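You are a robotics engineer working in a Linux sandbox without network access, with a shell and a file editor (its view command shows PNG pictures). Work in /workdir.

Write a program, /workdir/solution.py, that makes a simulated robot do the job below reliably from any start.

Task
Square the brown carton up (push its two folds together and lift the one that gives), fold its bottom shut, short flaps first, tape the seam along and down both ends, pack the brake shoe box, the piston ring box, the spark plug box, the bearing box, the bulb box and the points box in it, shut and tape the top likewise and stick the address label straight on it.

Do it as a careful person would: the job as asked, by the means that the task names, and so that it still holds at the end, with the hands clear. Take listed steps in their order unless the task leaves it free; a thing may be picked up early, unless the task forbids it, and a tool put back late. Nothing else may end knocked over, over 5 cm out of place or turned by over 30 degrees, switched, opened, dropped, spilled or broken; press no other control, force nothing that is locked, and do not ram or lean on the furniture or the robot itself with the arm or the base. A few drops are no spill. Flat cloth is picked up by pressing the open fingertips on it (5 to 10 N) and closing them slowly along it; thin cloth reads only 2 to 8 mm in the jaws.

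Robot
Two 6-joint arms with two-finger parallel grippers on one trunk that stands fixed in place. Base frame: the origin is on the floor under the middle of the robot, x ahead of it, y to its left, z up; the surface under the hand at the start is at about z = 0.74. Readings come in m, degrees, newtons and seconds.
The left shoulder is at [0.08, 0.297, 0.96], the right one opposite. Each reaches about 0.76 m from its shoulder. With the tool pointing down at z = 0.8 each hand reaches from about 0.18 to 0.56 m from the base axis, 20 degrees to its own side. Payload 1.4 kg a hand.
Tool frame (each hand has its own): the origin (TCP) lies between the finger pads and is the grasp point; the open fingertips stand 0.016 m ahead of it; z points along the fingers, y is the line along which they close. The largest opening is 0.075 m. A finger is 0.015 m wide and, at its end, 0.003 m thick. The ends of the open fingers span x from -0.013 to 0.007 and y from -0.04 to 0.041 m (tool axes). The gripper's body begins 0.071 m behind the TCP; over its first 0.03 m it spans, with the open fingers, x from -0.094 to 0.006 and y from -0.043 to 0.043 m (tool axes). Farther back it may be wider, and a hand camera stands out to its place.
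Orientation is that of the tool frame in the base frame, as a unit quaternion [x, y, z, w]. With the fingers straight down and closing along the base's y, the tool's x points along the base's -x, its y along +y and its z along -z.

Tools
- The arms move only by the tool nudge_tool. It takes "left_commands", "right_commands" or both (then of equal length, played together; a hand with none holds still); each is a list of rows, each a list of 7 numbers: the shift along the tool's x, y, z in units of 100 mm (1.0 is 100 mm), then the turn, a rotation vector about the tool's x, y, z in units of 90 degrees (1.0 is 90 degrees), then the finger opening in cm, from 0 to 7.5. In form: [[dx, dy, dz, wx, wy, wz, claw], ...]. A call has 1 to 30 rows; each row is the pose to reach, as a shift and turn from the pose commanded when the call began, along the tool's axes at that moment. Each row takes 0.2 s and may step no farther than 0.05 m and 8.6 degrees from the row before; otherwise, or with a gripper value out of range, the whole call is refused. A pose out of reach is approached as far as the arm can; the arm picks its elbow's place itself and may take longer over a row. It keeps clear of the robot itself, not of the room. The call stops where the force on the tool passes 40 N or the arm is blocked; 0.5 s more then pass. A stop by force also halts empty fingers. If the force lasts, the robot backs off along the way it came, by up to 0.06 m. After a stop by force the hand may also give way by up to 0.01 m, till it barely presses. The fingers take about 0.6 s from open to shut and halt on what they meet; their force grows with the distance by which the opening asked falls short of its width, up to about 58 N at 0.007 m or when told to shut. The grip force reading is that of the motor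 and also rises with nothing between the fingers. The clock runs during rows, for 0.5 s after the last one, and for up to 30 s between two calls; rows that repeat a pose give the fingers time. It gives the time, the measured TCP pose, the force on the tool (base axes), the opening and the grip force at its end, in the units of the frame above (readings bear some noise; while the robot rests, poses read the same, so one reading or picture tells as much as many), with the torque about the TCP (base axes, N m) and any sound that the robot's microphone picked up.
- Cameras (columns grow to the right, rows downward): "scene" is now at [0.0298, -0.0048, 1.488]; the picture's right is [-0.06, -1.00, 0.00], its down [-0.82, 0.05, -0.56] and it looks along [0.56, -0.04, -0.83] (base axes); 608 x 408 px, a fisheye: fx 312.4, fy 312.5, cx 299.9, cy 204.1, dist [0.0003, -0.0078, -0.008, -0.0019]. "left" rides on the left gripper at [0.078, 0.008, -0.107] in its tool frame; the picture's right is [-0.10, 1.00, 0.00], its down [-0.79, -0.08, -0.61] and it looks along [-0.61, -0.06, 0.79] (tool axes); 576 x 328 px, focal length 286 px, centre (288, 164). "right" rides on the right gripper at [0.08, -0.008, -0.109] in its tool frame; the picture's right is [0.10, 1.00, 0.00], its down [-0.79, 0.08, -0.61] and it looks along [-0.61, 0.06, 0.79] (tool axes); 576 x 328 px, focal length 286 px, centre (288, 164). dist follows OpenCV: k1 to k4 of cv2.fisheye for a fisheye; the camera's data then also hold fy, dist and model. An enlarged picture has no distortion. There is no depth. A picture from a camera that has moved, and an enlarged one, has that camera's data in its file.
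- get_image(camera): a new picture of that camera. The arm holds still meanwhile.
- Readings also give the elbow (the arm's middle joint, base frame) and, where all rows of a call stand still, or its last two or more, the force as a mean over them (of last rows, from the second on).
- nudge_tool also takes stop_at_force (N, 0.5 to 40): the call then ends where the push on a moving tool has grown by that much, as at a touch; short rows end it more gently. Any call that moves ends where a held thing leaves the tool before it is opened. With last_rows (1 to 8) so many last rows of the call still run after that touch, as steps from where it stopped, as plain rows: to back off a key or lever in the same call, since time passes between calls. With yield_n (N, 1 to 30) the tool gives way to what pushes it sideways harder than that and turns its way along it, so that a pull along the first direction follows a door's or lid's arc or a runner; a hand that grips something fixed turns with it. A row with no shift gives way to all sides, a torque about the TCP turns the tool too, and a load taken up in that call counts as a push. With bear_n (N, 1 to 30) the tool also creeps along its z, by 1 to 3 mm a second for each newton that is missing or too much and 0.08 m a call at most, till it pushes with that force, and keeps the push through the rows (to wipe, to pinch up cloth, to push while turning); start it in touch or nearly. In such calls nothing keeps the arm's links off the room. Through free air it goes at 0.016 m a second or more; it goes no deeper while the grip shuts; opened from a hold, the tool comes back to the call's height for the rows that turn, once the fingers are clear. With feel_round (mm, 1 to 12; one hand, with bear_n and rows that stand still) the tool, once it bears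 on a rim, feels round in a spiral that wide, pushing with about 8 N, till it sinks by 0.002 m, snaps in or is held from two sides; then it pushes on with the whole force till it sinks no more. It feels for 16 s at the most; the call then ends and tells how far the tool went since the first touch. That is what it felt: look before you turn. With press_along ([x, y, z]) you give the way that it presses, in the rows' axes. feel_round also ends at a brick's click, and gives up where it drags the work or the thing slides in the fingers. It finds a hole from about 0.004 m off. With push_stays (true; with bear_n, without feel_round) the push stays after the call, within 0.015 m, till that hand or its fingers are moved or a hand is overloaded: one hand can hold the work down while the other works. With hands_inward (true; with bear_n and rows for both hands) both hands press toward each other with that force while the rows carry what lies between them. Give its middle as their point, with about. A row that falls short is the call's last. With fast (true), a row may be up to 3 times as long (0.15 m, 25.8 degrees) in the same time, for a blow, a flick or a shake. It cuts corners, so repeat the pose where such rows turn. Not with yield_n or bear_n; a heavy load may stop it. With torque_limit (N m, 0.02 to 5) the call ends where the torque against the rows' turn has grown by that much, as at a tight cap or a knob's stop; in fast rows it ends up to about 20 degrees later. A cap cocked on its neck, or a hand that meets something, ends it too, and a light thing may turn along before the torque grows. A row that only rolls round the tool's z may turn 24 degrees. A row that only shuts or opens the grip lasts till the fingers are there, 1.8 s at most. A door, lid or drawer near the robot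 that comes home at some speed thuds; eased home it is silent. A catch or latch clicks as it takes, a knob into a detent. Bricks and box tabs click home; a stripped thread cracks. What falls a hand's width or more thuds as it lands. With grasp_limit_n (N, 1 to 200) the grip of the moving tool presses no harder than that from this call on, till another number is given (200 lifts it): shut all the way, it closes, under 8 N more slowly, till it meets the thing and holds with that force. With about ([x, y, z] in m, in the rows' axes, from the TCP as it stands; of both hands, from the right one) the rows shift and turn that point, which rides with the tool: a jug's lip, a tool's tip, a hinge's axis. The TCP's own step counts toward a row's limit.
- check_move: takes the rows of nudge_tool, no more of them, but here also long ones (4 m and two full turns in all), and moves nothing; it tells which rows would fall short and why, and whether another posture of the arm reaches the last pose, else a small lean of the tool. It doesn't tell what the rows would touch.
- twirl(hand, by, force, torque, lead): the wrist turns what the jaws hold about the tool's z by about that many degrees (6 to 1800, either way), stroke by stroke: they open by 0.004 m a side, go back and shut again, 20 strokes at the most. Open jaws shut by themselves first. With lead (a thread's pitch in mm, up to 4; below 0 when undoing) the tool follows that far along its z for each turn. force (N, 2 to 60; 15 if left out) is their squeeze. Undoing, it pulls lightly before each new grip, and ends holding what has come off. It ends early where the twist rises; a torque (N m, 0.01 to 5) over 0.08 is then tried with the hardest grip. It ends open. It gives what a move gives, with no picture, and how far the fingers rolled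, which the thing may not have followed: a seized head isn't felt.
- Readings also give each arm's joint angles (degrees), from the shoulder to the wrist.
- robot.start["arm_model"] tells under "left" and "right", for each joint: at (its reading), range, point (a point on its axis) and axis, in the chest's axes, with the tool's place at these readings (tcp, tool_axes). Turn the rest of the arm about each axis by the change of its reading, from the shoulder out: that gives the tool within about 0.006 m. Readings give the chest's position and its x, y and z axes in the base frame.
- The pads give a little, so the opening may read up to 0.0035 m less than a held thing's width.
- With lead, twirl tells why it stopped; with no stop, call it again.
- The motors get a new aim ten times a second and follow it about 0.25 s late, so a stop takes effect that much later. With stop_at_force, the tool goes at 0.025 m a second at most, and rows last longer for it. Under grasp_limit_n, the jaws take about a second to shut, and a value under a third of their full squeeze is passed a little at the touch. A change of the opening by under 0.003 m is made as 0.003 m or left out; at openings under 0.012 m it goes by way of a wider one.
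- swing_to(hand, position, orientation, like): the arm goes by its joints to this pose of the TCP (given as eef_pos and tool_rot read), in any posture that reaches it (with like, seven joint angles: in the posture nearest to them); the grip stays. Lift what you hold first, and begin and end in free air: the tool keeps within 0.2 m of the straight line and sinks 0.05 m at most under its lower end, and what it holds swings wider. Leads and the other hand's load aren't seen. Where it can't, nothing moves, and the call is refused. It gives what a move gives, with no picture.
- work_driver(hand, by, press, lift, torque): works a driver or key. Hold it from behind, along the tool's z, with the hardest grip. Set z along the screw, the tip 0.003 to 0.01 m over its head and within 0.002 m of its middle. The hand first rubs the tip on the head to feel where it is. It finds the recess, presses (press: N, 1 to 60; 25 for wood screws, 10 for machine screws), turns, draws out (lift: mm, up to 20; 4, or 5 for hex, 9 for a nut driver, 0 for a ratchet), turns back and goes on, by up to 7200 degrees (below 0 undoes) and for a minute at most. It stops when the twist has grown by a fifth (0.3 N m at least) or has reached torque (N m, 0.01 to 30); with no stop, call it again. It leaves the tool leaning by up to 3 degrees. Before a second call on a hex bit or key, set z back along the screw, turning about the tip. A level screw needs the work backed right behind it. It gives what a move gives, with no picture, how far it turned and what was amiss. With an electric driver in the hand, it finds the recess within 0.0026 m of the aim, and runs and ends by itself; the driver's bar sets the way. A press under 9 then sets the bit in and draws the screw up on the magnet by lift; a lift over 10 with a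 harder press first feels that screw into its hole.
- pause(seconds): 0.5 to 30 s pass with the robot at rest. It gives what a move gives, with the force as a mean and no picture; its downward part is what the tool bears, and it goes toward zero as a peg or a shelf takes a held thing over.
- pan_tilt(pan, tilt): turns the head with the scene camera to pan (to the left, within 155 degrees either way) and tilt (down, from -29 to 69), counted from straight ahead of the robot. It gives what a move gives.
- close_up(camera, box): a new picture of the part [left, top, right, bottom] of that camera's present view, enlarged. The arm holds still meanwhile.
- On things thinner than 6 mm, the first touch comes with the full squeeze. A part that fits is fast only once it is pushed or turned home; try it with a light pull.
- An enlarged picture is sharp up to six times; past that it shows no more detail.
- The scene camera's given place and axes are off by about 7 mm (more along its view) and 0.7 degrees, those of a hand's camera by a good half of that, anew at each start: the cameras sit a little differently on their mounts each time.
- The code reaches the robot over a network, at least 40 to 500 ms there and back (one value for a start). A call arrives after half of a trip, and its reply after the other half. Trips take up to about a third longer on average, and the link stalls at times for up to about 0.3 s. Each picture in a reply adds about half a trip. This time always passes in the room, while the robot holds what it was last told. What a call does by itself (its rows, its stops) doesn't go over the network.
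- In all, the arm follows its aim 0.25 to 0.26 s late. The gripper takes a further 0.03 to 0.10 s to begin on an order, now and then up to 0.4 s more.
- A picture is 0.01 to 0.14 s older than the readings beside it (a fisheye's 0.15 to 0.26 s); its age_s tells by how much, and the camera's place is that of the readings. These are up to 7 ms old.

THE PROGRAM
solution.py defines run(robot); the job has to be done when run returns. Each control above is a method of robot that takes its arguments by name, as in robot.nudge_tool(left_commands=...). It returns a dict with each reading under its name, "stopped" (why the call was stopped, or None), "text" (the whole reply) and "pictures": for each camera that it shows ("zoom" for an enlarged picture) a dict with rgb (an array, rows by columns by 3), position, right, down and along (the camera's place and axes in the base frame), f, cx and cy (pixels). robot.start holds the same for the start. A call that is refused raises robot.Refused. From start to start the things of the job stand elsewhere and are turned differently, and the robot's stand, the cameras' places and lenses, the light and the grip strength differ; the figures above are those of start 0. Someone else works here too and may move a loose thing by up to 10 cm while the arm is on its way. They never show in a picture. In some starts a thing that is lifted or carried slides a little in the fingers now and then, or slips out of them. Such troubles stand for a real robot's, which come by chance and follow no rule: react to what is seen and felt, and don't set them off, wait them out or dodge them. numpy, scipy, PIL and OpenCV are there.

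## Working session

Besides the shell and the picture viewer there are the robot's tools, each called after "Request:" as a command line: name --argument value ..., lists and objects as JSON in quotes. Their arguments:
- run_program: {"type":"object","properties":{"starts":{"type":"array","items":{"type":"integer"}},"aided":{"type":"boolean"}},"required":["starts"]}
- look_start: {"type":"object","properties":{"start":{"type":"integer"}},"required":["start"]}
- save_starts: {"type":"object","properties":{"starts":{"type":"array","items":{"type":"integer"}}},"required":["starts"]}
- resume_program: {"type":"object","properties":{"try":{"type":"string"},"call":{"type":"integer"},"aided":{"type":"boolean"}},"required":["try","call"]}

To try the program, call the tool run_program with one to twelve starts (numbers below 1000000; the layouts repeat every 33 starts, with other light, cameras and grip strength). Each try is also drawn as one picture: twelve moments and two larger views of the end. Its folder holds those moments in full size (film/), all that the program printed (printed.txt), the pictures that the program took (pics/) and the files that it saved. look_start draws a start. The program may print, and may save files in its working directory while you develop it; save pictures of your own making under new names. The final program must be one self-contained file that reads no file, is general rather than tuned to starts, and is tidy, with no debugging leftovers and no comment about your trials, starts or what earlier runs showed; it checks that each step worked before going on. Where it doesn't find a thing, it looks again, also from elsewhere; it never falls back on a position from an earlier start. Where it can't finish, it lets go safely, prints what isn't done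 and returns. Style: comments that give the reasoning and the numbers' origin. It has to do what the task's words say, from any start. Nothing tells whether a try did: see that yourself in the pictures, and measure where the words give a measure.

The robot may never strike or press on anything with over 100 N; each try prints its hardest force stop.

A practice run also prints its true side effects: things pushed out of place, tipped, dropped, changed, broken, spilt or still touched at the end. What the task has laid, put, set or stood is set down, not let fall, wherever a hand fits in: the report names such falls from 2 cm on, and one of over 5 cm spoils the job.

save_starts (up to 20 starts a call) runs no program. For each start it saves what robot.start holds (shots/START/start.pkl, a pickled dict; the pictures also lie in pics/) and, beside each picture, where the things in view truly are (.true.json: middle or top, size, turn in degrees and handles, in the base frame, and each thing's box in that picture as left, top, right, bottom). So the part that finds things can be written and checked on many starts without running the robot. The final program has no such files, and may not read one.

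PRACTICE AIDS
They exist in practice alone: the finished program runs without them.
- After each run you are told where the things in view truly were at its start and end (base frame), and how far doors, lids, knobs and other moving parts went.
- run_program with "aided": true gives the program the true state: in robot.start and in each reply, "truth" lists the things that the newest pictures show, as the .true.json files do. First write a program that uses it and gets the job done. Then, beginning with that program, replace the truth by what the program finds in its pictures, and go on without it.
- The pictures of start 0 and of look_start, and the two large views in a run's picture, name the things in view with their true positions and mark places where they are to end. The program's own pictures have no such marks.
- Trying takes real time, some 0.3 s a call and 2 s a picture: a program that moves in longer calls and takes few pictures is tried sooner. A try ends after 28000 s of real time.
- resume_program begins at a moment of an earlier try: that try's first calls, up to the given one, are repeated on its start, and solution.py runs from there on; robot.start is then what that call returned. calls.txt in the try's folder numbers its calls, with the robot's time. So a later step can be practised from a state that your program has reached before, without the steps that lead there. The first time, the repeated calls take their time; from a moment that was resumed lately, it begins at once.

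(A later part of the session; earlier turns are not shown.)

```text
truly, at the end (base frame, m): brown carton middle [0.366, 0.067, 0.792], turned 54.0 degrees; piston ring box middle [0.451, 0.016, 0.814], turned 145.0 degrees; address label middle [0.444, 0.005, 0.845], turned -36.0 degrees; red tape gun middle [0.455, -0.386, 0.769], turned 6.0 degrees; brown carton left top flap middle [0.386, -0.034, 0.839], turned to 90.7 degrees (shut 90.0, open 0.0); steel plate middle [0.393, 0.54, 0.753], turned -80.0 degrees; plate rest middle [0.468, 0.54, 0.746], turned -90.0 degrees; steel plate middle [0.543, 0.54, 0.753], turned -60.0 degrees; brown carton back top flap middle [0.463, 0.005, 0.843], turned to 90.2 degrees (shut 90.0, open 0.0); label feeder middle [0.515, -0.536, 0.777], turned -86.0 degrees; brown carton left wall middle [0.365, -0.066, 0.792], turned to 87.4 degrees (shut 90.0, open 0.0)
truly, parts that move: brown carton right bottom flap turns from 90 (shut) to 0 (open) degrees: -0 at the start, -0 to 155.8 on the way, 89.7 at the end; brown carton back bottom flap turns from 90 (shut) to 0 (open) degrees: 0 at the start, -0.8 to 90.4 on the way, 90 at the end; brown carton back top flap turns from 90 (shut) to 0 (open) degrees: 0 at the start, 0 to 90.3 on the way, 90.2 at the end; brown carton right wall turns from 90 (shut) to 0 (open) degrees: 2 at the start, 2 to 92 on the way, 87.4 at the end; brown carton back wall turns from 90 (shut) to 0 (open) degrees: 178 at the start, 45 to 178 on the way, 92.6 at the end; brown carton left top flap turns from 90 (shut) to 0 (open) degrees: 0 at the start, 0 to 152.4 on the way, 90.7 at the end; brown carton left wall turns from 90 (shut) to 0 (open) degrees: 2 at the start, 2 to 135 on the way,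 87.4 at the end; brown carton front top flap turns from 90 (shut) to 0 (open) degrees: 0 at the start, -1.5 to 90.3 on the way, 90.2 at the end
Done.
calls 954 t 1710.7 real 1764

start 136: the program ran to its end; ended at 1859 s after 1043 calls; force stops 0; side effects: none; picture: runs/137_start136/film.png
truly, at the start (base frame, m): brown carton middle [0.528, 0.155, 0.742], turned -90.0 degrees; brake shoe box middle [0.725, 0.493, 0.758], turned 98.0 degrees; brown carton inside top [0.483, 0.155, 0.818], turned -90.0 degrees; piston ring box middle [0.717, 0.002, 0.749], turned 22.0 degrees; spark plug box middle [0.578, 0.334, 0.753], turned 83.0 degrees; bearing box middle [0.688, 0.346, 0.751], turned -96.0 degrees; bulb box middle [0.42, 0.503, 0.759], turned -20.0 degrees; points box middle [0.414, 0.425, 0.752], turned 125.0 degrees; brown carton back bottom flap middle [0.439, 0.005, 0.751], turned to 0.0 degrees (shut 90.0, open 0.0); brown carton right bottom flap middle [0.443, -0.03, 0.744], turned to -0.0 degrees (shut 90.0, open 0.0); brown carton left bottom flap middle [0.443, 0.19, 0.748], turned to 0.0 degrees (shut 90.0, open 0.0); brown carton front bottom flap middle [0.439, 0.155, 0.742], turned to 0.0 degrees (shut 90.0, open 0.0); brown carton left wall middle [0.528, 0.19, 0.748], turned to 2.0 degrees (shut 90.0, open 0.0); brown carton back wall middle [0.528, 0.005, 0.751], turned to 178.0 degrees (shut 90.0, open 0.0); brown carton left top flap middle [0.613, 0.19, 0.748], turned to 0.0 degrees (shut 90.0, open 0.0); red tape gun middle [0.562, -0.198, 0.769], turned 5.0 degrees
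truly, at the end (base frame, m): brown carton middle [0.402, 0.099, 0.792], turned 29.0 degrees; piston ring box middle [0.459, 0.009, 0.814], turned 121.0 degrees; address label middle [0.45, 0.006, 0.845], turned -65.0 degrees; red tape gun middle [0.558, -0.2, 0.769], turned 1.0 degrees; label feeder middle [0.669, -0.325, 0.777], turned -90.0 degrees; brown carton back top flap middle [0.464, 0.001, 0.843], turned to 90.2 degrees (shut 90.0, open 0.0); brown carton left top flap middle [0.377, -0.001, 0.839], turned to 90.3 degrees (shut 90.0, open 0.0); brown carton back wall middle [0.482, -0.032, 0.792], turned to 92.6 degrees (shut 90.0, open 0.0)
truly, parts that move: brown carton back bottom flap turns from 90 (shut) to 0 (open) degrees: 0 at the start, -2.6 to 90.4 on the way, 90 at the end; brown carton right bottom flap turns from 90 (shut) to 0 (open) degrees: -0 at the start, -0 to 155.1 on the way, 89.7 at the end; brown carton left bottom flap turns from 90 (shut) to 0 (open) degrees: 0 at the start, 0 to 151.7 on the way, 89.7 at the end; brown carton front bottom flap turns from 90 (shut) to 0 (open) degrees: 0 at the start, -2.8 to 90.3 on the way, 90 at the end; brown carton left wall turns from 90 (shut) to 0 (open) degrees: 2 at the start, 2 to 135 on the way, 87.4 at the end; brown carton back wall turns from 90 (shut) to 0 (open) degrees: 178 at the start, 45 to 178 on the way, 92.6 at the end; brown carton left top flap turns from 90 (shut) to 0 (open) degrees: 0 at the start, 0 to 152.5 on the way, 90.3 at the end; brown carton front top flap turns from 90 (shut) to 0 (open) degrees: 0 at the start, -0.5 to 90.3 on the way, 90.2 at the end
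Done.
calls 1043 t 1858.3 real 1953

start 137: the program ran to its end; ended at 1460 s after 863 calls; force stops 0; side effects: none; picture: runs/137_start137/film.png
truly, at the start (base frame, m): brown carton middle [0.48, 0.03, 0.742], turned -111.0 degrees; brake shoe box middle [0.629, 0.398, 0.758], turned 78.0 degrees; brown carton inside top [0.438, 0.045, 0.818], turned -111.0 degrees; piston ring box middle [0.698, 0.112, 0.749], turned 132.0 degrees; spark plug box middle [0.458, 0.372, 0.753], turned 19.0 degrees; bearing box middle [0.36, 0.402, 0.751], turned -19.0 degrees; bulb box middle [0.34, 0.277, 0.759], turned -109.0 degrees; points box middle [0.635, 0.244, 0.752], turned 132.0 degrees; address label middle [0.598, -0.497, 0.815], turned -92.0 degrees; brown carton back bottom flap middle [0.343, -0.079, 0.751], turned to 0.0 degrees (shut 90.0, open 0.0); brown carton right bottom flap middle [0.334, -0.113, 0.744], turned to -0.0 degrees (shut 90.0, open 0.0); brown carton back wall middle [0.426, -0.11, 0.751], turned to 178.0 degrees (shut 90.0, open 0.0); brown carton front bottom flap middle [0.397, 0.061, 0.742], turned to 0.0 degrees (shut 90.0, open 0.0); brown carton back top flap middle [0.509, -0.142, 0.751], turned to 0.0 degrees (shut 90.0, open 0.0); brown carton left bottom flap middle [0.413, 0.093, 0.748], turned to 0.0 degrees (shut 90.0, open 0.0); brown carton left wall middle [0.492, 0.062, 0.748], turned to 2.0 degrees (shut 90.0, open 0.0)
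truly, at the end (base frame, m): brown carton middle [0.372, 0.075, 0.792], turned 49.0 degrees; piston ring box middle [0.457, 0.01, 0.814], turned -40.0 degrees; address label middle [0.445, 0.012, 0.846], turned -40.0 degrees; red tape gun middle [0.491, -0.323, 0.769], turned 2.0 degrees; brown carton left top flap middle [0.382, -0.028, 0.839], turned to 90.3 degrees (shut 90.0, open 0.0); brown carton back top flap middle [0.463, 0.003, 0.843], turned to 90.2 degrees (shut 90.0, open 0.0); steel plate middle [0.443, 0.59, 0.753], turned -80.0 degrees; plate rest middle [0.518, 0.59, 0.746], turned -90.0 degrees; label feeder middle [0.624, -0.498, 0.777], turned -92.0 degrees; steel plate middle [0.593, 0.59, 0.753], turned -60.0 degrees; brown carton left wall middle [0.358, -0.058, 0.792], turned to 87.6 degrees (shut 90.0, open 0.0); brown carton back wall middle [0.492, -0.022, 0.792], turned to 92.4 degrees (shut 90.0, open 0.0)
truly, parts that move: brown carton back bottom flap turns from 90 (shut) to 0 (open) degrees: 0 at the start, -1.5 to 90.3 on the way, 90 at the end; brown carton right bottom flap turns from 90 (shut) to 0 (open) degrees: -0 at the start, -0 to 151.5 on the way, 89.7 at the end; brown carton back wall turns from 90 (shut) to 0 (open) degrees: 178 at the start, 45 to 178 on the way, 92.4 at the end; brown carton front bottom flap turns from 90 (shut) to 0 (open) degrees: 0 at the start, -0.6 to 90.4 on the way, 90 at the end; brown carton back top flap turns from 90 (shut) to 0 (open) degrees: 0 at the start, 0 to 90.4 on the way, 90.2 at the end; brown carton left bottom flap turns from 90 (shut) to 0 (open) degrees: 0 at the start, 0 to 155 on the way, 89.7 at the end; brown carton left wall turns from 90 (shut) to 0 (open) degrees: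 2 at the start, 2 to 135 on the way, 87.6 at the end; brown carton left top flap turns from 90 (shut) to 0 (open) degrees: 0 at the start, 0 to 152.4 on the way, 90.3 at the end
Done.
calls 863 t 1459.8 real 1555

start 138: the program ran to its end; ended at 1535 s after 855 calls; force stops 0; side effects: none; picture: runs/137_start138/film.png
truly, at the start (base frame, m): brown carton middle [0.428, 0.005, 0.742], turned -90.0 degrees; brake shoe box middle [0.633, 0.356, 0.758], turned 138.0 degrees; brown carton inside top [0.383, 0.005, 0.818], turned -90.0 degrees; piston ring box middle [0.319, 0.185, 0.749], turned -45.0 degrees; spark plug box middle [0.647, 0.238, 0.753], turned -120.0 degrees; bearing box middle [0.596, -0.023, 0.751], turned -162.0 degrees; bulb box middle [0.289, 0.289, 0.759], turned -14.0 degrees; points box middle [0.382, 0.402, 0.752], turned -140.0 degrees; address label middle [0.543, -0.475, 0.815], turned -90.0 degrees; brown carton back bottom flap middle [0.339, -0.145, 0.751], turned to 0.0 degrees (shut 90.0, open 0.0); brown carton left bottom flap middle [0.343, 0.04, 0.748], turned to 0.0 degrees (shut 90.0, open 0.0); brown carton front bottom flap middle [0.339, 0.005, 0.742], turned to 0.0 degrees (shut 90.0, open 0.0); brown carton left wall middle [0.428, 0.04, 0.748], turned to 2.0 degrees (shut 90.0, open 0.0); brown carton back wall middle [0.428, -0.145, 0.751], turned to 178.0 degrees (shut 90.0, open 0.0); brown carton left top flap middle [0.513, 0.04, 0.748], turned to 0.0 degrees (shut 90.0, open 0.0); brown carton front top flap middle [0.517, 0.005, 0.742], turned to 0.0 degrees (shut 90.0, open 0.0)
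truly, at the end (base frame, m): brown carton middle [0.383, 0.088, 0.792], turned 38.0 degrees; piston ring box middle [0.449, 0.01, 0.814], turned 129.0 degrees; address label middle [0.442, 0.006, 0.845], turned -54.0 degrees; red tape gun middle [0.461, -0.349, 0.769], turned 4.0 degrees; label feeder middle [0.569, -0.475, 0.777], turned -90.0 degrees; brown carton back top flap middle [0.459, 0.0, 0.843], turned to 90.2 degrees (shut 90.0, open 0.0); brown carton left top flap middle [0.374, -0.015, 0.839], turned to 90.5 degrees (shut 90.0, open 0.0); steel plate middle [0.543, 0.59, 0.753], turned -60.0 degrees; plate rest middle [0.468, 0.59, 0.746], turned -90.0 degrees; steel plate middle [0.393, 0.59, 0.753], turned -80.0 degrees; brown carton back wall middle [0.482, -0.03, 0.792], turned to 92.3 degrees (shut 90.0, open 0.0)
truly, parts that move: brown carton back bottom flap turns from 90 (shut) to 0 (open) degrees: 0 at the start, -1.4 to 90.4 on the way, 90 at the end; brown carton left bottom flap turns from 90 (shut) to 0 (open) degrees: 0 at the start, 0 to 155.6 on the way, 89.7 at the end; brown carton front bottom flap turns from 90 (shut) to 0 (open) degrees: 0 at the start, -0.8 to 90.4 on the way, 90 at the end; brown carton left wall turns from 90 (shut) to 0 (open) degrees: 2 at the start, 2 to 135 on the way, 87.7 at the end; brown carton back wall turns from 90 (shut) to 0 (open) degrees: 178 at the start, 45 to 178 on the way, 92.3 at the end; brown carton left top flap turns from 90 (shut) to 0 (open) degrees: 0 at the start, 0 to 152.3 on the way, 90.5 at the end; brown carton front top flap turns from 90 (shut) to 0 (open) degrees: 0 at the start, -0.6 to 90.3 on the way, 90.2 at the end; brown carton back top flap turns from 90 (shut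) to 0 (open) degrees: 0 at the start, 0 to 90.4 on the way, 90.2 at the end
Done.
calls 855 t 1534.6 real 1586

start 139: the program ran to its end; ended at 1550 s after 884 calls; force stops 0; side effects: none; picture: runs/137_start139/film.png
truly, at the start (base frame, m): brown carton middle [0.491, -0.001, 0.742], turned -92.0 degrees; brake shoe box middle [0.67, 0.36, 0.758], turned 144.0 degrees; brown carton inside top [0.446, 0.0, 0.818], turned -92.0 degrees; piston ring box middle [0.434, 0.284, 0.749], turned 30.0 degrees; spark plug box middle [0.415, 0.168, 0.753], turned -40.0 degrees; bearing box middle [0.543, 0.404, 0.751], turned 94.0 degrees; bulb box middle [0.456, 0.39, 0.759], turned -78.0 degrees; points box middle [0.672, 0.201, 0.752], turned -51.0 degrees; address label middle [0.652, -0.493, 0.815], turned -95.0 degrees; brown carton left bottom flap middle [0.407, 0.037, 0.748], turned to 0.0 degrees (shut 90.0, open 0.0); brown carton back bottom flap middle [0.398, -0.148, 0.751], turned to 0.0 degrees (shut 90.0, open 0.0); brown carton front bottom flap middle [0.402, 0.002, 0.742], turned to 0.0 degrees (shut 90.0, open 0.0); brown carton left wall middle [0.492, 0.034, 0.748], turned to 2.0 degrees (shut 90.0, open 0.0); brown carton back wall middle [0.487, -0.151, 0.751], turned to 178.0 degrees (shut 90.0, open 0.0); brown carton left top flap middle [0.576, 0.032, 0.748], turned to 0.0 degrees (shut 90.0, open 0.0); brown carton front top flap middle [0.579, -0.003, 0.742], turned to 0.0 degrees (shut 90.0, open 0.0)
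truly, at the end (base frame, m): brown carton middle [0.398, 0.086, 0.792], turned 38.0 degrees; piston ring box middle [0.466, 0.006, 0.814], turned -140.0 degrees; address label middle [0.457, 0.008, 0.846], turned -51.0 degrees; red tape gun middle [0.582, -0.33, 0.769], turned 14.0 degrees; steel plate middle [0.493, 0.59, 0.753], turned -80.0 degrees; brown carton back top flap middle [0.474, -0.001, 0.843], turned to 90.2 degrees (shut 90.0, open 0.0); brown carton left top flap middle [0.389, -0.017, 0.839], turned to 90.5 degrees (shut 90.0, open 0.0); plate rest middle [0.568, 0.59, 0.746], turned -90.0 degrees; brown carton back wall middle [0.498, -0.031, 0.792], turned to 92.6 degrees (shut 90.0, open 0.0)
truly, parts that move: brown carton left bottom flap turns from 90 (shut) to 0 (open) degrees: 0 at the start, 0 to 157.6 on the way, 89.7 at the end; brown carton back bottom flap turns from 90 (shut) to 0 (open) degrees: 0 at the start, -2 to 90.3 on the way, 90 at the end; brown carton front bottom flap turns from 90 (shut) to 0 (open) degrees: 0 at the start, -1.1 to 90.4 on the way, 90 at the end; brown carton left wall turns from 90 (shut) to 0 (open) degrees: 2 at the start, 2 to 135 on the way, 87.4 at the end; brown carton back wall turns from 90 (shut) to 0 (open) degrees: 178 at the start, 45 to 178 on the way, 92.6 at the end; brown carton left top flap turns from 90 (shut) to 0 (open) degrees: 0 at the start, 0 to 152.4 on the way, 90.5 at the end; brown carton front top flap turns from 90 (shut) to 0 (open) degrees: 0 at the start, -0.4 to 90.3 on the way, 90.2 at the end; brown carton back top flap turns from 90 (shut) to 0 (open) degrees: 0 at the start, -0.5 to 90.3 on the way, 90.2 at the end
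Done.
calls 884 t 1549.4 real 1628

start 140: the program ran to its end; ended at 1639 s after 914 calls; force stops 0; side effects: points box was let fall 2 cm into its place; picture: runs/137_start140/film.png
truly, at the start (base frame, m): brown carton middle [0.445, 0.079, 0.742], turned -88.0 degrees; brake shoe box middle [0.523, 0.505, 0.758], turned -1.0 degrees; brown carton inside top [0.4, 0.078, 0.818], turned -88.0 degrees; piston ring box middle [0.511, 0.292, 0.749], turned 1.0 degrees; spark plug box middle [0.622, 0.344, 0.753], turned 174.0 degrees; bearing box middle [0.477, 0.373, 0.751], turned -106.0 degrees; bulb box middle [0.373, 0.276, 0.759], turned -134.0 degrees; points box middle [0.264, 0.286, 0.752], turned -51.0 degrees; address label middle [0.454, -0.393, 0.815], turned -81.0 degrees; brown carton back bottom flap middle [0.362, -0.074, 0.751], turned to 0.0 degrees (shut 90.0, open 0.0); brown carton front bottom flap middle [0.356, 0.076, 0.742], turned to 0.0 degrees (shut 90.0, open 0.0); brown carton left bottom flap middle [0.359, 0.111, 0.748], turned to 0.0 degrees (shut 90.0, open 0.0); brown carton back wall middle [0.451, -0.07, 0.751], turned to 178.0 degrees (shut 90.0, open 0.0); brown carton left wall middle [0.444, 0.114, 0.748], turned to 2.0 degrees (shut 90.0, open 0.0); red tape gun middle [0.418, -0.249, 0.769], turned 1.0 degrees; brown carton back top flap middle [0.54, -0.067, 0.751], turned to 0.0 degrees (shut 90.0, open 0.0)
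truly, at the end (base frame, m): brown carton middle [0.51, 0.041, 0.792], turned -83.0 degrees; piston ring box middle [0.409, 0.021, 0.814], turned -81.0 degrees; address label middle [0.457, 0.03, 0.845], turned 9.0 degrees; label feeder middle [0.48, -0.389, 0.777], turned -81.0 degrees; red tape gun middle [0.418, -0.246, 0.769], turned 1.0 degrees; brown carton right top flap middle [0.442, -0.044, 0.839], turned to 90.0 degrees (shut 90.0, open 0.0); brown carton right wall middle [0.447, -0.082, 0.792], turned to 88.1 degrees (shut 90.0, open 0.0); brown carton left top flap middle [0.427, 0.102, 0.839], turned to 90.5 degrees (shut 90.0, open 0.0); brown carton back top flap middle [0.396, 0.022, 0.843], turned to 90.2 degrees (shut 90.0, open 0.0); brown carton front top flap middle [0.472, 0.036, 0.843], turned to 90.3 degrees (shut 90.0, open 0.0); carton leaflet middle [0.694, -0.058, 0.873], turned -92.0 degrees; brown carton left wall middle [0.421, 0.14, 0.792], turned to 88.1 degrees (shut 90.0, open 0.0)
truly, parts that move: brown carton back bottom flap turns from 90 (shut) to 0 (open) degrees: 0 at the start, -1.5 to 90.3 on the way, 90 at the end; brown carton front bottom flap turns from 90 (shut) to 0 (open) degrees: 0 at the start, -1 to 90.3 on the way, 90 at the end; brown carton left bottom flap turns from 90 (shut) to 0 (open) degrees: 0 at the start, 0 to 152.9 on the way, 89.7 at the end; brown carton back wall turns from 90 (shut) to 0 (open) degrees: 178 at the start, 45 to 178 on the way, 91.9 at the end; brown carton left wall turns from 90 (shut) to 0 (open) degrees: 2 at the start, 2 to 135 on the way, 88.1 at the end; brown carton back top flap turns from 90 (shut) to 0 (open) degrees: 0 at the start, 0 to 90.4 on the way, 90.2 at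 the end; brown carton left top flap turns from 90 (shut) to 0 (open) degrees: 0 at the start, 0 to 152.4 on the way, 90.5 at the end; brown carton front top flap turns from 90 (shut) to 0 (open) degrees: 0 at the start, -0.2 to 90.3 on the way, 90.3 at the end
Done.
calls 914 t 1639.0 real 1664

start 141: the program ran to its end; ended at 1575 s after 873 calls; force stops 0; side effects: none; picture: runs/137_start141/film.png
truly, at the start (base frame, m): brown carton middle [0.432, 0.143, 0.742], turned -69.0 degrees; brake shoe box middle [0.592, 0.459, 0.758], turned -88.0 degrees; brown carton inside top [0.391, 0.127, 0.818], turned -69.0 degrees; piston ring box middle [0.586, 0.282, 0.749], turned 24.0 degrees; spark plug box middle [0.509, 0.54, 0.753], turned 89.0 degrees; bearing box middle [0.486, 0.364, 0.751], turned 3.0 degrees; bulb box middle [0.354, 0.503, 0.759], turned -145.0 degrees; points box middle [0.419, 0.347, 0.752], turned -83.0 degrees; address label middle [0.604, -0.384, 0.815], turned -83.0 degrees; brown carton front bottom flap middle [0.349, 0.111, 0.742], turned to 0.0 degrees (shut 90.0, open 0.0); brown carton back bottom flap middle [0.403, -0.029, 0.751], turned to 0.0 degrees (shut 90.0, open 0.0); brown carton left bottom flap middle [0.34, 0.145, 0.748], turned to 0.0 degrees (shut 90.0, open 0.0); brown carton left wall middle [0.42, 0.176, 0.748], turned to 2.0 degrees (shut 90.0, open 0.0); brown carton back wall middle [0.486, 0.003, 0.751], turned to 178.0 degrees (shut 90.0, open 0.0); brown carton left top flap middle [0.499, 0.206, 0.748], turned to 0.0 degrees (shut 90.0, open 0.0); brown carton front top flap middle [0.515, 0.175, 0.742], turned to 0.0 degrees (shut 90.0, open 0.0)
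truly, at the end (base frame, m): brown carton middle [0.359, 0.06, 0.792], turned 59.0 degrees; piston ring box middle [0.452, 0.007, 0.814], turned 150.0 degrees; address label middle [0.444, 0.006, 0.845], turned -31.0 degrees; red tape gun middle [0.479, -0.234, 0.769], turned 6.0 degrees; label feeder middle [0.63, -0.381, 0.777], turned -83.0 degrees; brown carton left top flap middle [0.387, -0.04, 0.839], turned to 90.7 degrees (shut 90.0, open 0.0); brown carton back top flap middle [0.46, 0.005, 0.843], turned to 90.2 degrees (shut 90.0, open 0.0); brown carton left wall middle [0.369, -0.074, 0.792], turned to 88.0 degrees (shut 90.0, open 0.0)
truly, parts that move: brown carton front bottom flap turns from 90 (shut) to 0 (open) degrees: 0 at the start, -3.7 to 90.4 on the way, 90 at the end; brown carton back bottom flap turns from 90 (shut) to 0 (open) degrees: 0 at the start, -2.5 to 90.4 on the way, 90 at the end; brown carton left bottom flap turns from 90 (shut) to 0 (open) degrees: 0 at the start, 0 to 153.1 on the way, 89.7 at the end; brown carton left wall turns from 90 (shut) to 0 (open) degrees: 2 at the start, 2 to 135 on the way, 88 at the end; brown carton back wall turns from 90 (shut) to 0 (open) degrees: 178 at the start, 45 to 178 on the way, 92 at the end; brown carton left top flap turns from 90 (shut) to 0 (open) degrees: 0 at the start, 0 to 152.4 on the way, 90.7 at the end; brown carton front top flap turns from 90 (shut) to 0 (open) degrees: 0 at the start, -0.4 to 90.4 on the way, 90.2 at the end; brown carton back top flap turns from 90 (shut) to 0 (open) degrees: 0 at the start, 0 to 90.4 on the way, 90.2 at the end
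Done.
calls 873 t 1574.2 real 1691

start 142: the program ran to its end; ended at 1589 s after 957 calls; force stops 0; side effects: pk gun is still touched; picture: runs/137_start142/film.png
truly, at the start (base frame, m): brake shoe box middle [0.386, 0.327, 0.758], turned -57.0 degrees; brown carton inside top [0.42, 0.093, 0.818], turned -99.0 degrees; piston ring box middle [0.558, 0.271, 0.749], turned 4.0 degrees; spark plug box middle [0.695, 0.277, 0.753], turned -90.0 degrees; bearing box middle [0.673, 0.413, 0.751], turned 94.0 degrees; bulb box middle [0.442, 0.529, 0.759], turned 35.0 degrees; points box middle [0.514, 0.414, 0.752], turned -67.0 degrees; address label middle [0.692, -0.375, 0.815], turned -90.0 degrees; brown carton back bottom flap middle [0.354, -0.048, 0.751], turned to 0.0 degrees (shut 90.0, open 0.0); brown carton back wall middle [0.442, -0.061, 0.751], turned to 178.0 degrees (shut 90.0, open 0.0); brown carton front bottom flap middle [0.377, 0.1, 0.742], turned to 0.0 degrees (shut 90.0, open 0.0); brown carton left bottom flap middle [0.386, 0.134, 0.748], turned to 0.0 degrees (shut 90.0, open 0.0); brown carton left wall middle [0.47, 0.121, 0.748], turned to 2.0 degrees (shut 90.0, open 0.0); brown carton back top flap middle [0.529, -0.075, 0.751], turned to 0.0 degrees (shut 90.0, open 0.0); brown carton front top flap middle [0.552, 0.073, 0.742], turned to 0.0 degrees (shut 90.0, open 0.0); brown carton left top flap middle [0.554, 0.108, 0.748], turned to 0.0 degrees (shut 90.0, open 0.0)
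truly, at the end (base frame, m): brown carton middle [0.439, 0.103, 0.792], turned -27.0 degrees; piston ring box middle [0.395, 0.013, 0.814], turned -27.0 degrees; address label middle [0.692, -0.375, 0.815], turned -90.0 degrees; red tape gun middle [0.214, 0.131, 0.914], turned -28.0 degrees; brown carton front top flap middle [0.421, 0.069, 0.843], turned to 90.2 degrees (shut 90.0, open 0.0); brown carton left top flap middle [0.338, 0.069, 0.839], turned to 90.4 degrees (shut 90.0, open 0.0); brown carton left wall middle [0.304, 0.087, 0.792], turned to 90.1 degrees (shut 90.0, open 0.0); brown carton back top flap middle [0.385, 0.001, 0.843], turned to 90.2 degrees (shut 90.0, open 0.0); brown carton front bottom flap middle [0.421, 0.069, 0.742], turned to 90.0 degrees (shut 90.0, open 0.0); brown carton right top flap middle [0.469, 0.001, 0.839], turned to 89.9 degrees (shut 90.0, open 0.0); brown carton back wall middle [0.368, -0.033, 0.792], turned to 89.9 degrees (shut 90.0, open 0.0); brown carton right wall middle [0.503, -0.016, 0.792], turned to 90.1 degrees (shut 90.0, open 0.0)
truly, parts that move: brown carton back bottom flap turns from 90 (shut) to 0 (open) degrees: 0 at the start, -5.6 to 90.4 on the way, 90 at the end; brown carton back wall turns from 90 (shut) to 0 (open) degrees: 178 at the start, 45 to 178 on the way, 89.9 at the end; brown carton front bottom flap turns from 90 (shut) to 0 (open) degrees: 0 at the start, -0.4 to 90.4 on the way, 90 at the end; brown carton left bottom flap turns from 90 (shut) to 0 (open) degrees: 0 at the start, 0 to 154.3 on the way, 89.7 at the end; brown carton left wall turns from 90 (shut) to 0 (open) degrees: 2 at the start, 2 to 135 on the way, 90.1 at the end; brown carton back top flap turns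 from 90 (shut) to 0 (open) degrees: 0 at the start, -1 to 90.4 on the way, 90.2 at the end; brown carton front top flap turns from 90 (shut) to 0 (open) degrees: 0 at the start, -0.9 to 90.4 on the way, 90.2 at the end; brown carton left top flap turns from 90 (shut) to 0 (open) degrees: 0 at the start, 0 to 152.4 on the way, 90.4 at the end
a long flap has not given way; trying again
the tape gun has moved; trying again
a pose was out of reach; trying again
no free way for the right arm; trying again
no free way for the right arm; trying again
Stopped: no free way for the right arm. Not done: taping the top, sticking on the label, putting the tape gun back
calls 957 t 1585.7 real 1678

start 143: the program ran to its end; ended at 1514 s after 916 calls; force stops 0; side effects: none; picture: runs/137_start143/film.png
truly, at the start (base frame, m): brown carton middle [0.478, 0.055, 0.742], turned -90.0 degrees; brake shoe box middle [0.62, 0.401, 0.758], turned -93.0 degrees; brown carton inside top [0.433, 0.055, 0.818], turned -90.0 degrees; piston ring box middle [0.654, 0.241, 0.749], turned -121.0 degrees; spark plug box middle [0.365, 0.434, 0.753], turned 88.0 degrees; bearing box middle [0.521, 0.319, 0.751], turned -44.0 degrees; bulb box middle [0.48, 0.427, 0.759], turned -176.0 degrees; points box middle [0.334, 0.266, 0.752], turned -171.0 degrees; address label middle [0.593, -0.425, 0.815], turned -90.0 degrees; brown carton back bottom flap middle [0.389, -0.095, 0.751], turned to 0.0 degrees (shut 90.0, open 0.0); brown carton front bottom flap middle [0.389, 0.055, 0.742], turned to 0.0 degrees (shut 90.0, open 0.0); brown carton left bottom flap middle [0.393, 0.09, 0.748], turned to 0.0 degrees (shut 90.0, open 0.0); brown carton back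 wall middle [0.478, -0.095, 0.751], turned to 178.0 degrees (shut 90.0, open 0.0); brown carton left wall middle [0.478, 0.09, 0.748], turned to 2.0 degrees (shut 90.0, open 0.0); brown carton back top flap middle [0.567, -0.095, 0.751], turned to 0.0 degrees (shut 90.0, open 0.0); brown carton front top flap middle [0.567, 0.055, 0.742], turned to 0.0 degrees (shut 90.0, open 0.0)
truly, at the end (base frame, m): brown carton middle [0.387, 0.09, 0.792], turned 38.0 degrees; piston ring box middle [0.452, 0.01, 0.814], turned 40.0 degrees; address label middle [0.448, 0.008, 0.845], turned -51.0 degrees; red tape gun middle [0.512, -0.297, 0.769], turned 6.0 degrees; label feeder middle [0.619, -0.425, 0.777], turned -90.0 degrees; brown carton back top flap middle [0.458, -0.001, 0.843], turned to 90.2 degrees (shut 90.0, open 0.0); brown carton left top flap middle [0.376, -0.016, 0.839], turned to 90.4 degrees (shut 90.0, open 0.0); brown carton back wall middle [0.482, -0.031, 0.792], turned to 90.1 degrees (shut 90.0, open 0.0)
truly, parts that move: brown carton back bottom flap turns from 90 (shut) to 0 (open) degrees: 0 at the start, -2.1 to 90.4 on the way, 90 at the end; brown carton front bottom flap turns from 90 (shut) to 0 (open) degrees: 0 at the start, -2.3 to 90.4 on the way, 90 at the end; brown carton left bottom flap turns from 90 (shut) to 0 (open) degrees: 0 at the start, 0 to 155.1 on the way, 89.7 at the end; brown carton back wall turns from 90 (shut) to 0 (open) degrees: 178 at the start, 45 to 178 on the way, 90.1 at the end; brown carton left wall turns from 90 (shut) to 0 (open) degrees: 2 at the start, 2 to 135 on the way, 89.9 at the end; brown carton back top flap turns from 90 (shut) to 0 (open) degrees: 0 at the start, 0 to 90.4 on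 the way, 90.2 at the end; brown carton front top flap turns from 90 (shut) to 0 (open) degrees: 0 at the start, -0.6 to 90.3 on the way, 90.2 at the end; brown carton left top flap turns from 90 (shut) to 0 (open) degrees: 0 at the start, 0 to 152.6 on the way, 90.4 at the end
the bearing box is not in the hand; trying again
Done.
calls 916 t 1513.8 real 1570
```

```bash
cd /workdir; grep -a -n "=====\|PRINT\|heard\|OFFSET" runs/137_start142/log.txt | tail -32
```

```text
577:600  967.0 OFFSET l spa [4. 2.] y-4 q0.98 [-10.  19. 122.  18.  94.   6.]
602:625 1006.8 OFFSET l bea [7. 1.] y-6 q0.95 [-10.  69.  37.  43.  89.  -6.]
625:649 1040.7 OFFSET l bea [7. 3.] y-5 q0.94 [ -5.  30. 106.  43.  92. -79.]
649:674 1080.2 OFFSET l pis [5. 7.] y-4 q0.96 [-25.  24. 116.  39.  92. -84.]
665:691 1112.8 ===== 10 folding the short top flaps real 1101
694:723 1165.9 ===== 11 folding the long top flaps real 1155
723:755 1233.1 PRINT a long flap has not given way; trying again
725:759 1237.9 ===== 11 folding the long top flaps real 1224
763:803 1330.1 ===== 12 taping the top real 1312
779:819 1364.5 PRINT the tape gun has moved; trying again
781:823 1369.0 ===== 12 taping the top real 1348
835:883 1471.9    !  heard: rip
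838:885 1474.0    !  heard: rip
841:887 1475.8    !  heard: rip
848:893 1483.2    !  heard: rip
851:895 1486.0    !  heard: rip
853:896 1487.4    !  heard: rip
855:897 1488.8    !  heard: rip
857:898 1490.2    !  heard: rip
862:903 1503.3    !  heard: rip
864:904 1505.5    !  heard: rip
866:905 1507.7    !  heard: rip
868:906 1509.9    !  heard: rip
870:907 1512.1    !  heard: rip
873:909 1513.7    !  heard: rip
882:917 1521.9    !  heard: rip
884:918 1524.1    !  heard: rip
887:920 1526.3    !  heard: rip
892:922 1528.1 PRINT a pose was out of reach; trying again
911:933 1537.9 PRINT no free way for the right arm; trying again
927:941 1554.3 PRINT no free way for the right arm; trying again
943:949 1570.9 PRINT Stopped: no free way for the right arm. Not done: taping the top, sticking on the label, putting the tape gun back
```

View /workdir/runs/137_start142/film.png

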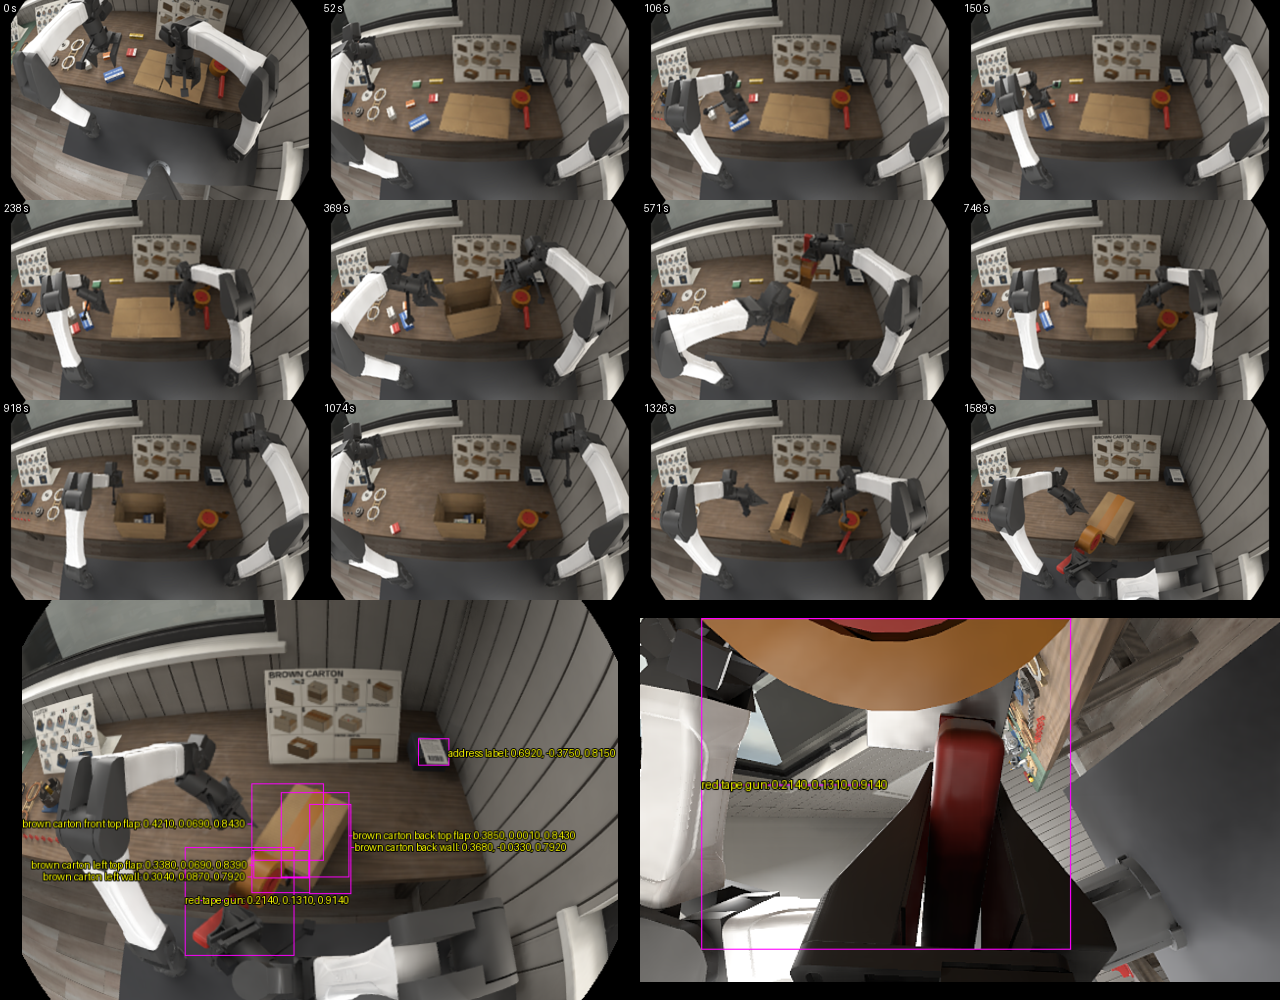

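```bash
cd /workdir; cat src/i_tape.py
```

```text
# ------------------------------------------------------------------------------------------- tape

GUN_TILTS, TAPING_TILT = np.arange(0, 41, 5), 15  # of the fingers on the handle


def gun_grasps(gun, reverse, tilts):
    """Fingertip points and tool axes on the handle, from above.

    The gun lies pointing away from the robot, and can only be taken with the hand's body towards
    the roller. To tape, the wrist needs the reverse grasp; so the gun is parked crosswise, where
    both are in reach, and taken anew. With the body over the roll, the hand has to keep back.
    """
    axes = rot(Y, -np.asarray(tilts, float)) @ DOWN @ rot(Z, 180 * reverse)
    along = [-0.046 if reverse else np.interp(tilt, (0, 25), (-0.066, -0.048)) for tilt in tilts]
    return gun.origin + grid(along, [-0.016], [-0.021]).T @ gun.axes.T, gun.axes @ axes


def gun_ease(bench, gun, reverse, things):
    tilts = [TAPING_TILT] if reverse else GUN_TILTS
    return bench.ease_from_above(bench.right, *gun_grasps(gun, reverse, tilts), things, 0.06)


def parking_room(bench, gun, things):
    """How far a lying gun keeps from the things, the turning carton and the table's edge."""
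    spheres = gun.points()
    return min(min(thing.gap(spheres).min() for thing in things),
               (norm(spheres[:, :2] - bench.spot[:2]) - spheres[:, 3]).min() - 0.14,
               gun.centre[0] - bench.eyes.edge - 0.04)


def parking_place(bench):
    """A place for the gun, out of the carton's way, where both grasps are in reach."""
    things = bench.things(bench.items[GUN], bench.carton)
    here, options = gun_ease(bench, bench.items[GUN], False, things), []
    for x, y, yaw in grid(np.arange(bench.eyes.edge + 0.02, bench.eyes.edge + 0.22, 0.015),
                          np.arange(-0.4, -0.12, 0.015), range(-110, -39, 5)).T:
        gun = Gun(vec(x, y, Gun.HEIGHT), rot(Z, yaw))
        if (room := parking_room(bench, gun, things)) > 0:
            ease = min(np.minimum(here, gun_ease(bench, gun, False, things)).max(),
                       gun_ease(bench, gun, True, things)[0])
            merit = min(ease, 1.3) + min(room / 0.03, 1.3) + min(ease, room / 0.02, 1)
            options.append((merit, gun))
    if not options:
        raise Trouble("there is no room to park the tape gun")
    return max(options, key=lambda option: option[0])[1]


def take_gun(bench, reverse, tilt):
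    arm, gun = bench.right, bench.items[GUN]
    (tip,), (axes,) = gun_grasps(gun, reverse, [tilt])
    bench.descend(arm, GUN, Goal(tip, axes, 0.06))
    gripped = (gun.at(Gun.GRIP) - arm.tip) @ axes * (1, 0, 1)  # the jaws centre the handle
    held = Gun(gripped - axes.T @ gun.axes @ Gun.GRIP, axes.T @ gun.axes)
    bench.lift(arm, Load(GUN, held, gun, Gun.HANDLE, Gun.WEIGHT, held.at(Gun.ROLLER)), FULL_GRIP)


def move_gun(bench, place):
    """Carry the gun to a place, with the hand's body over the roll."""
    gun = bench.items[GUN]
    ease = np.minimum(*(gun_ease(bench, at, False, bench.things(gun)) for at in (gun, place)))
    if ease.max() < -1.5:
        raise Trouble("the hand can't get at the tape gun")
    take_gun(bench, False, GUN_TILTS[np.argmax(np.minimum(ease, 1) - 0.005 * abs(GUN_TILTS - 20))])
    bench.gun_home = bench.gun_home or gun
    bench.put_down(bench.right, place)
    bench.rest()
    if shifted(place, bench.see(GUN), 0.025, 12, 360):
        raise Trouble("the tape gun is not where it was put")


class Seam:
    """Taping one seam, from its far end (on the right) to its near one. Places are those of the
    roller's axle: along the seam from its middle, and above the hinges.

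    The tape takes only under more than 3 N, and parts where it is not pressed on for 4 cm. Along
    the seam the arm gives by 17 mm a newton, so a roller that was pressed round a corner would
    shoot ahead. It is therefore pressed on up to each corner, lifted round it and pressed on again.
    """

    RADIUS = Gun.ROLLER_RADIUS

    def __init__(self, bench):
        self.rig, self.arm, self.carton = bench.rig, bench.right, bench.carton
        self.along = self.above = None  # as last read
        self.start = self.top = None  # as read with the roller on the far wall, and on the top
        self.laid = None  # where the tape was last heard to take on the top
        self.on_wall, self.on_top = 5.5, 8  # N; downwards, more is lost to friction in the joints

    def goal(self, along, above, lean=0):
        """The gun stands on its roller, with the handle leaning forwards."""
        axes = self.carton.axes @ rot(X, -lean) @ np.column_stack([-Z, -Y, -X])
        return self.arm.holding(Gun(self.carton.at(0, along, above) - axes @ Gun.ROLLER, axes))

    def roll(self, along, above, lean=0, forward=0, down=0, step=0.006, hold=0):
        arm, (across, ahead, _) = self.arm, self.carton.axes.T
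        free = [across] + [ahead] * (not forward) + [Z] * (not down)
        arm.trim = sum(direction * (direction @ arm.trim) for direction in free)
        goal = replace(self.goal(along, above, lean), push=forward * ahead - down * Z)
        self.rig.move({arm: goal}, step=step, turn=3, hold=hold)
        _, self.along, self.above = (arm.contact() - self.carton.at(0, 0, 0)) @ self.carton.axes
        if not down or self.above > above - 0.01:  # or else it has dropped over the edge
            arm.correct(free, gain=0.5)

    def hover(self, along, above, lean=0):
        for _ in range(4):
            self.roll(along, above, lean, step=0.012, hold=1)
            if max(abs(self.along - along), abs(self.above - above)) < 0.004:
                break

    def listen(self, may_snap=False):
        """Tape that sticks is heard to rip off the roll, and to snap if it parts."""
        heard, self.rig.heard = self.rig.heard, []
        if "rip" not in heard or "snap" in heard and not may_snap:
            self.break_off()

    def break_off(self):
        """Give this strip up, and cut it while the left hand still holds the carton."""
        arm = self.arm
        away = self.carton.axes @ ((-0.06, -0.025, 0.11) if self.along < 0 else (-0.02, 0, 0.13))
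        arm.trim = np.zeros(3)
        self.rig.move({arm: [Goal(arm.tip + by, arm.aim.axes) for by in (0, away)]}, step=0.012)
        raise Trouble("the tape has not been laid in one piece")

    def feel(self):
        """The roller's place is in doubt by over 1 cm. So it runs up the far wall, too lightly
        for the tape to take, until the wall gives out."""
        self.roll(-LONG - 0.045, -0.03, step=0.015, hold=1)
        self.start = -LONG - self.RADIUS
        for _ in range(2):
            self.roll(self.start, -0.028, forward=1.6, step=0.0025, hold=2)
            self.start = self.along
        for above in np.arange(-0.018, 0.045, 0.004):
            self.roll(self.start, above, forward=1.6)
            if self.above < -0.008:
                self.start = self.along
            elif (over := min(self.along - self.start, self.RADIUS)) > 0.004:
                corner = self.above - np.sqrt(over * (2 * self.RADIUS - over))
                self.top = corner + 0.003 + self.RADIUS  # the long flaps lie on the wall's edge
                return
        raise Trouble("the roller does not find the carton's edge")

    def press_harder(self):
        self.on_wall, self.on_top = min(self.on_wall + 1.5, 8.5), min(self.on_top + 2, 14)

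    def up_far_wall(self):
        """Each end is 0.045 long: just short of the end that comes up from the other seam. The
        tape is heard every 2 cm; where it falls silent, the roller goes back and presses harder."""
        level = self.top - self.RADIUS
        for _ in range(3):
            self.roll(self.start - 0.01, self.above)
            self.hover(self.start - 0.008, level - 0.042)
            self.roll(self.start, level - 0.042, forward=self.on_wall, hold=2)
            self.rig.heard = []
            for depth in (0.034, 0.026, 0.019, 0.013, 0.011):
                if self.above < level - 0.015:
                    self.roll(self.start, level - depth, forward=self.on_wall)
            if "rip" in self.rig.heard:
                break
            self.press_harder()
        self.listen(may_snap=True)

    def along_top(self, along, lean, lighter=0.0):
        count = self.rig.heard.count("rip")
        for _ in range(3):
            self.roll(along, self.top, lean, down=self.on_top - lighter)
            if self.above > self.top - 0.004:
                self.top = self.above
            if self.rig.heard.count("rip") > count:
                self.laid = self.along
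            if self.along < self.laid + 0.029 or self.above < self.top - 0.008:
                return
            self.press_harder()
            self.roll(self.laid, self.top, lean, down=self.on_top)
        self.break_off()

    def to_middle(self):
        self.roll(self.start - 0.003, self.above)
        self.hover(self.start - 0.003, self.top + 0.01)
        self.hover(self.start + 0.022, self.top + 0.008)
        self.roll(self.start + 0.023, self.top, down=self.on_top, hold=1)
        self.laid, self.top = self.along, self.above
        for along in np.linspace(self.start + 0.04, 0, 5):
            self.along_top(along, np.interp(along, (-0.1, 0), (0, 5)))
        self.listen()

    def over_near_edge(self):
        """The handle leans ever farther forwards, so that the roller can reach down the near wall;
        at 54 degrees the side plate would lift it off the top. For the edge it feels its way."""
        last = self.start + 2 * LONG - 0.015
        for along in np.linspace(0.015, last, 5):
            self.along_top(along, 5 + 38 * along / last)
        for along in np.arange(last + 0.005, last + 0.07, 0.005):
            if self.above > self.top - 0.01:
                self.along_top(along, 43, lighter=2.5)
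        self.listen()

    def down_near_wall(self):
        level = self.top - self.RADIUS
        self.hover(self.along + 0.003, level - 0.014, 46)
        self.roll(self.along, level - 0.014, 48, forward=-self.on_wall, hold=1)
        end = self.along
        self.roll(end, level - 0.03, 54, forward=-self.on_wall, step=0.004)
        if "snap" in self.rig.heard:
            self.break_off()
        for depth in (0.039, 0.044, 0.046):
            if self.above > level - 0.042:
                self.roll(end, level - depth, 54, forward=-self.on_wall, step=0.004)
        for away in np.arange(0.004, 0.13, 0.02):  # drawn away by 0.1, the tape is cut
            self.roll(end + away, level - 0.048 + 0.3 * away, 54 - 300 * away)
        if not {"rip", "snap"} <= set(self.rig.heard):
            self.break_off()


def lay_tape(bench):
    """Run the tape up the far end wall, along the seam and down the near one, and cut it."""
    rig, left, right = bench.rig, bench.left, bench.right
    carton = bench.see_carton()
    seam = Seam(bench)

    def straddle(along, above, jaws, force=0):
        return Goal(carton.at(0, along, 0.003 + above), carton.axes @ tilted(-90, 42, 0), jaws,
                    -force * Z)

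    def steady(out, above, force=0):
        return Goal(carton.at(0.052 + out, 0.03, 0.003 + above), tilted(-85, 49, -118), 0,
                    -force * Z)

    bench.go({right: seam.goal(-LONG - 0.05, 0.035)})
    bench.check_hold(right)
    gripped = right.load
    held = bench.eyes.seek("the tape gun", bench.eyes.held_gun, right, gripped.thing)
    right.load = replace(gripped, thing=held, contact=held.at(Gun.ROLLER))
    # The open left hand straddles the seam and presses both long flaps shut.
    bench.approach({left: straddle(0.06, 0.08, WIDE)})
    rig.move({left: [straddle(0.06, 0.05, WIDE), straddle(0.06, 0, WIDE, 10)]}, step=0.008, hold=2)
    rig.move({left: straddle(0.06, 0, 0.035, 14)}, hold=5)
    bench.carton = replace(carton, flaps=np.full(4, 90.0))
    seam.feel()
    seam.up_far_wall()
    seam.to_middle()
    # The tape now holds the flaps; the left hand moves aside and holds the carton instead.
    rig.move({left: [straddle(0.06, 0, 0.035), straddle(0.11, 0.04, 0.035)]}, step=0.012)
    rig.move({left: straddle(0.11, 0.04, 0).moved(0.08 * carton.axes[:, 0])})
    bench.go({left: steady(0.02, 0.04)})
    rig.move({left: [steady(0, 0), steady(0, 0, 17)]}, step=0.008)
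    seam.over_near_edge()
    seam.down_near_wall()
    bench.carton.taped = True
    rig.move({left: [steady(0, 0.005), steady(0.06, 0.05)]}, step=0.012)
    seam.roll(LONG + 0.1, 0.06, 10, step=0.02)
    if norm(turn_between(gripped.thing.axes, held.axes)) < 7:  # so much may be the wrist's error
        right.load = gripped
    bench.rest(left)


def tape(bench):
    gun = bench.see(GUN)
    # So placed, the seam's far end is in reach, and at its near end the hand passes the trunk.
    slide(bench, replace(bench.carton, centre=bench.spot,
                         yaw=np.interp(bench.spot[0], (0.41, 0.45), (63, 59))))
    if (not bench.gun_home or parking_room(bench, gun, bench.fixtures) < 0
            or gun_ease(bench, gun, True, bench.things(gun))[0] < 0.3):
        move_gun(bench, parking_place(bench))
    if not bench.carton.taped:  # or else the gun was lost only on its way back
        take_gun(bench, True, TAPING_TILT)
        lay_tape(bench)
        bench.put_down(bench.right, bench.right.load.source)
        bench.rest()
    if not bench.eyes.seam_taped(bench.see_carton(replace(bench.carton, taped=False))):
        raise Trouble("the tape does not cover the seam")
    bench.carton = replace(bench.carton, flaps=np.full(4, 90.0), taped=True)


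def return_gun(bench):
    if shifted(bench.gun_home, bench.see(GUN), 0.025, 12, 360):
        move_gun(bench, bench.gun_home)
```

```bash
cd /workdir; dev/m 137_start142 897 935 | cut -c1-190
```

```text
897 ! heard: rip
897 r [.42 .023 .859] e[3 -1 0] F8 o22.0 
898 ! heard: rip
898 r [.401 .032 .859] e[0 -1 0] F8 o22.0 
899 l [.305 .082 .891] e[2 -2 5] o34.6 
900 l [.34 .155 .889] e[-1 -1 3] 
902 l [.401 .098 .844] e[2 5 -2] F17 
903 ! heard: rip
903 r [.381 .041 .858] e[-6 1 -1] F8 o22.0 
904 ! heard: rip
904 r [.366 .048 .857] e[-5 -1 -2] F8 o22.0 
905 ! heard: rip
905 r [.346 .056 .855] e[-7 -2 -2] F8 o22.0 
906 ! heard: rip
906 r [.332 .065 .853] e[-4 -2 -1] F8 o22.0 
907 ! heard: rip
907 r [.32 .073 .852] e[1 -3 -1] F8 o22.0 
908 r [.315 .077 .853] e[0 -2 1] F6 o22.0 
909 ! heard: rip
909 r [.312 .08 .853] e[2 -1 0] F6 o22.0 
910 r [.306 .085 .853] e[0 2 0] F6 o22.0 
911 r [.301 .087 .853] e[0 1 0] F6 o22.0 
912 r [.285 .095 .843] e[-12 7 -10] F6 o22.0 
913 r [.276 .106 .83] e[-6 10 2] o22.0 
914 r [.278 .103 .828] e[-5 8 0] o22.0 
915 r [.279 .097 .823] e[-3 1 -4] o22.0 
916 r [.281 .097 .824] e[-2 1 -4] o22.0 
917 ! heard: rip
917 r [.287 .086 .832] e[6 -11 4] F6 o22.0 
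918 ! heard: rip
918 r [.292 .095 .817] e[2 3 5] F6 o22.0 
919 r [.292 .095 .806] e[2 3 4] F6 o22.0 
920 ! heard: rip
920 r [.291 .094 .799] e[1 2 2] F6 o22.0 
921 r [.291 .094 .797] e[1 2 2] F6 o22.0 
922 ! right hand out of reach, approached as far as the arm can: row 2 (row 2: the arm would meet the robot's body; short by .005 
922 r [.287 .094 .793] e[0 0 0] o22.0 
922 PRINT a pose was out of reach; trying again
923 ! right hand out of reach, approached as far as the arm can: row 1 (row 1: the arm would meet the robot's body; short by .023 
923 l [.401 .098 .844] e[0 0 0] r [.288 .094 .793] e[0 0 0] o22.0 
924 l [.395 .108 .846] e[-5 -5 -31] r5 
925 l [.376 .136 .846] e[-22 9 -66] r15 
926 l [.378 .14 .883] e[-20 2 -65] r15 
927 ! right hand out of reach, approached as far as the arm can: row 1 (row 1: the arm would meet the robot's body; short by .028 
927 r [.287 .094 .792] e[0 0 0] o22.0 
928 ! right hand out of reach, approached as far as the arm can: row 1 (row 1: the arm would meet the robot's body; short by .028 
928 r [.287 .094 .792] e[0 0 0] o22.0 
929 ! right hand out of reach, approached as far as the arm can: row 1 (row 1: the arm would meet the robot's body; short by .03 m
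929 r [.287 .094 .792] e[0 0 0] o22.0 
930 ! right hand out of reach, approached as far as the arm can: row 1 (row 1: the arm would meet the robot's body; short by .03 m
930 r [.287 .094 .792] e[0 0 0] o22.0 
931 ! right hand out of reach, approached as far as the arm can: row 1 (row 1: the arm would meet the robot's body; short by .028 
931 r [.287 .094 .792] e[0 0 0] o22.0 
932 ! right hand out of reach, approached as far as the arm can: row 1 (row 1: the arm would meet the robot's body; short by .028 
932 r [.287 .094 .792] e[0 0 0] o22.0 
933 carton Carton [.399 .035 62.5 1.125 90. 90. 90. 90.] 
933 PRINT no free way for the right arm; trying again
934 ! right hand out of reach, approached as far as the arm can: row 1 (row 1: the arm would meet the robot's body; short by .024 
934 l [.378 .14 .883] e[0 0 0] r [.287 .094 .792] e[0 0 0] o22.0 
935 ! right hand out of reach, approached as far as the arm can: row 1 (row 1: the arm would meet the robot's body; short by .028 
935 r [.287 .094 .792] e[0 0 0] o22.0 
```

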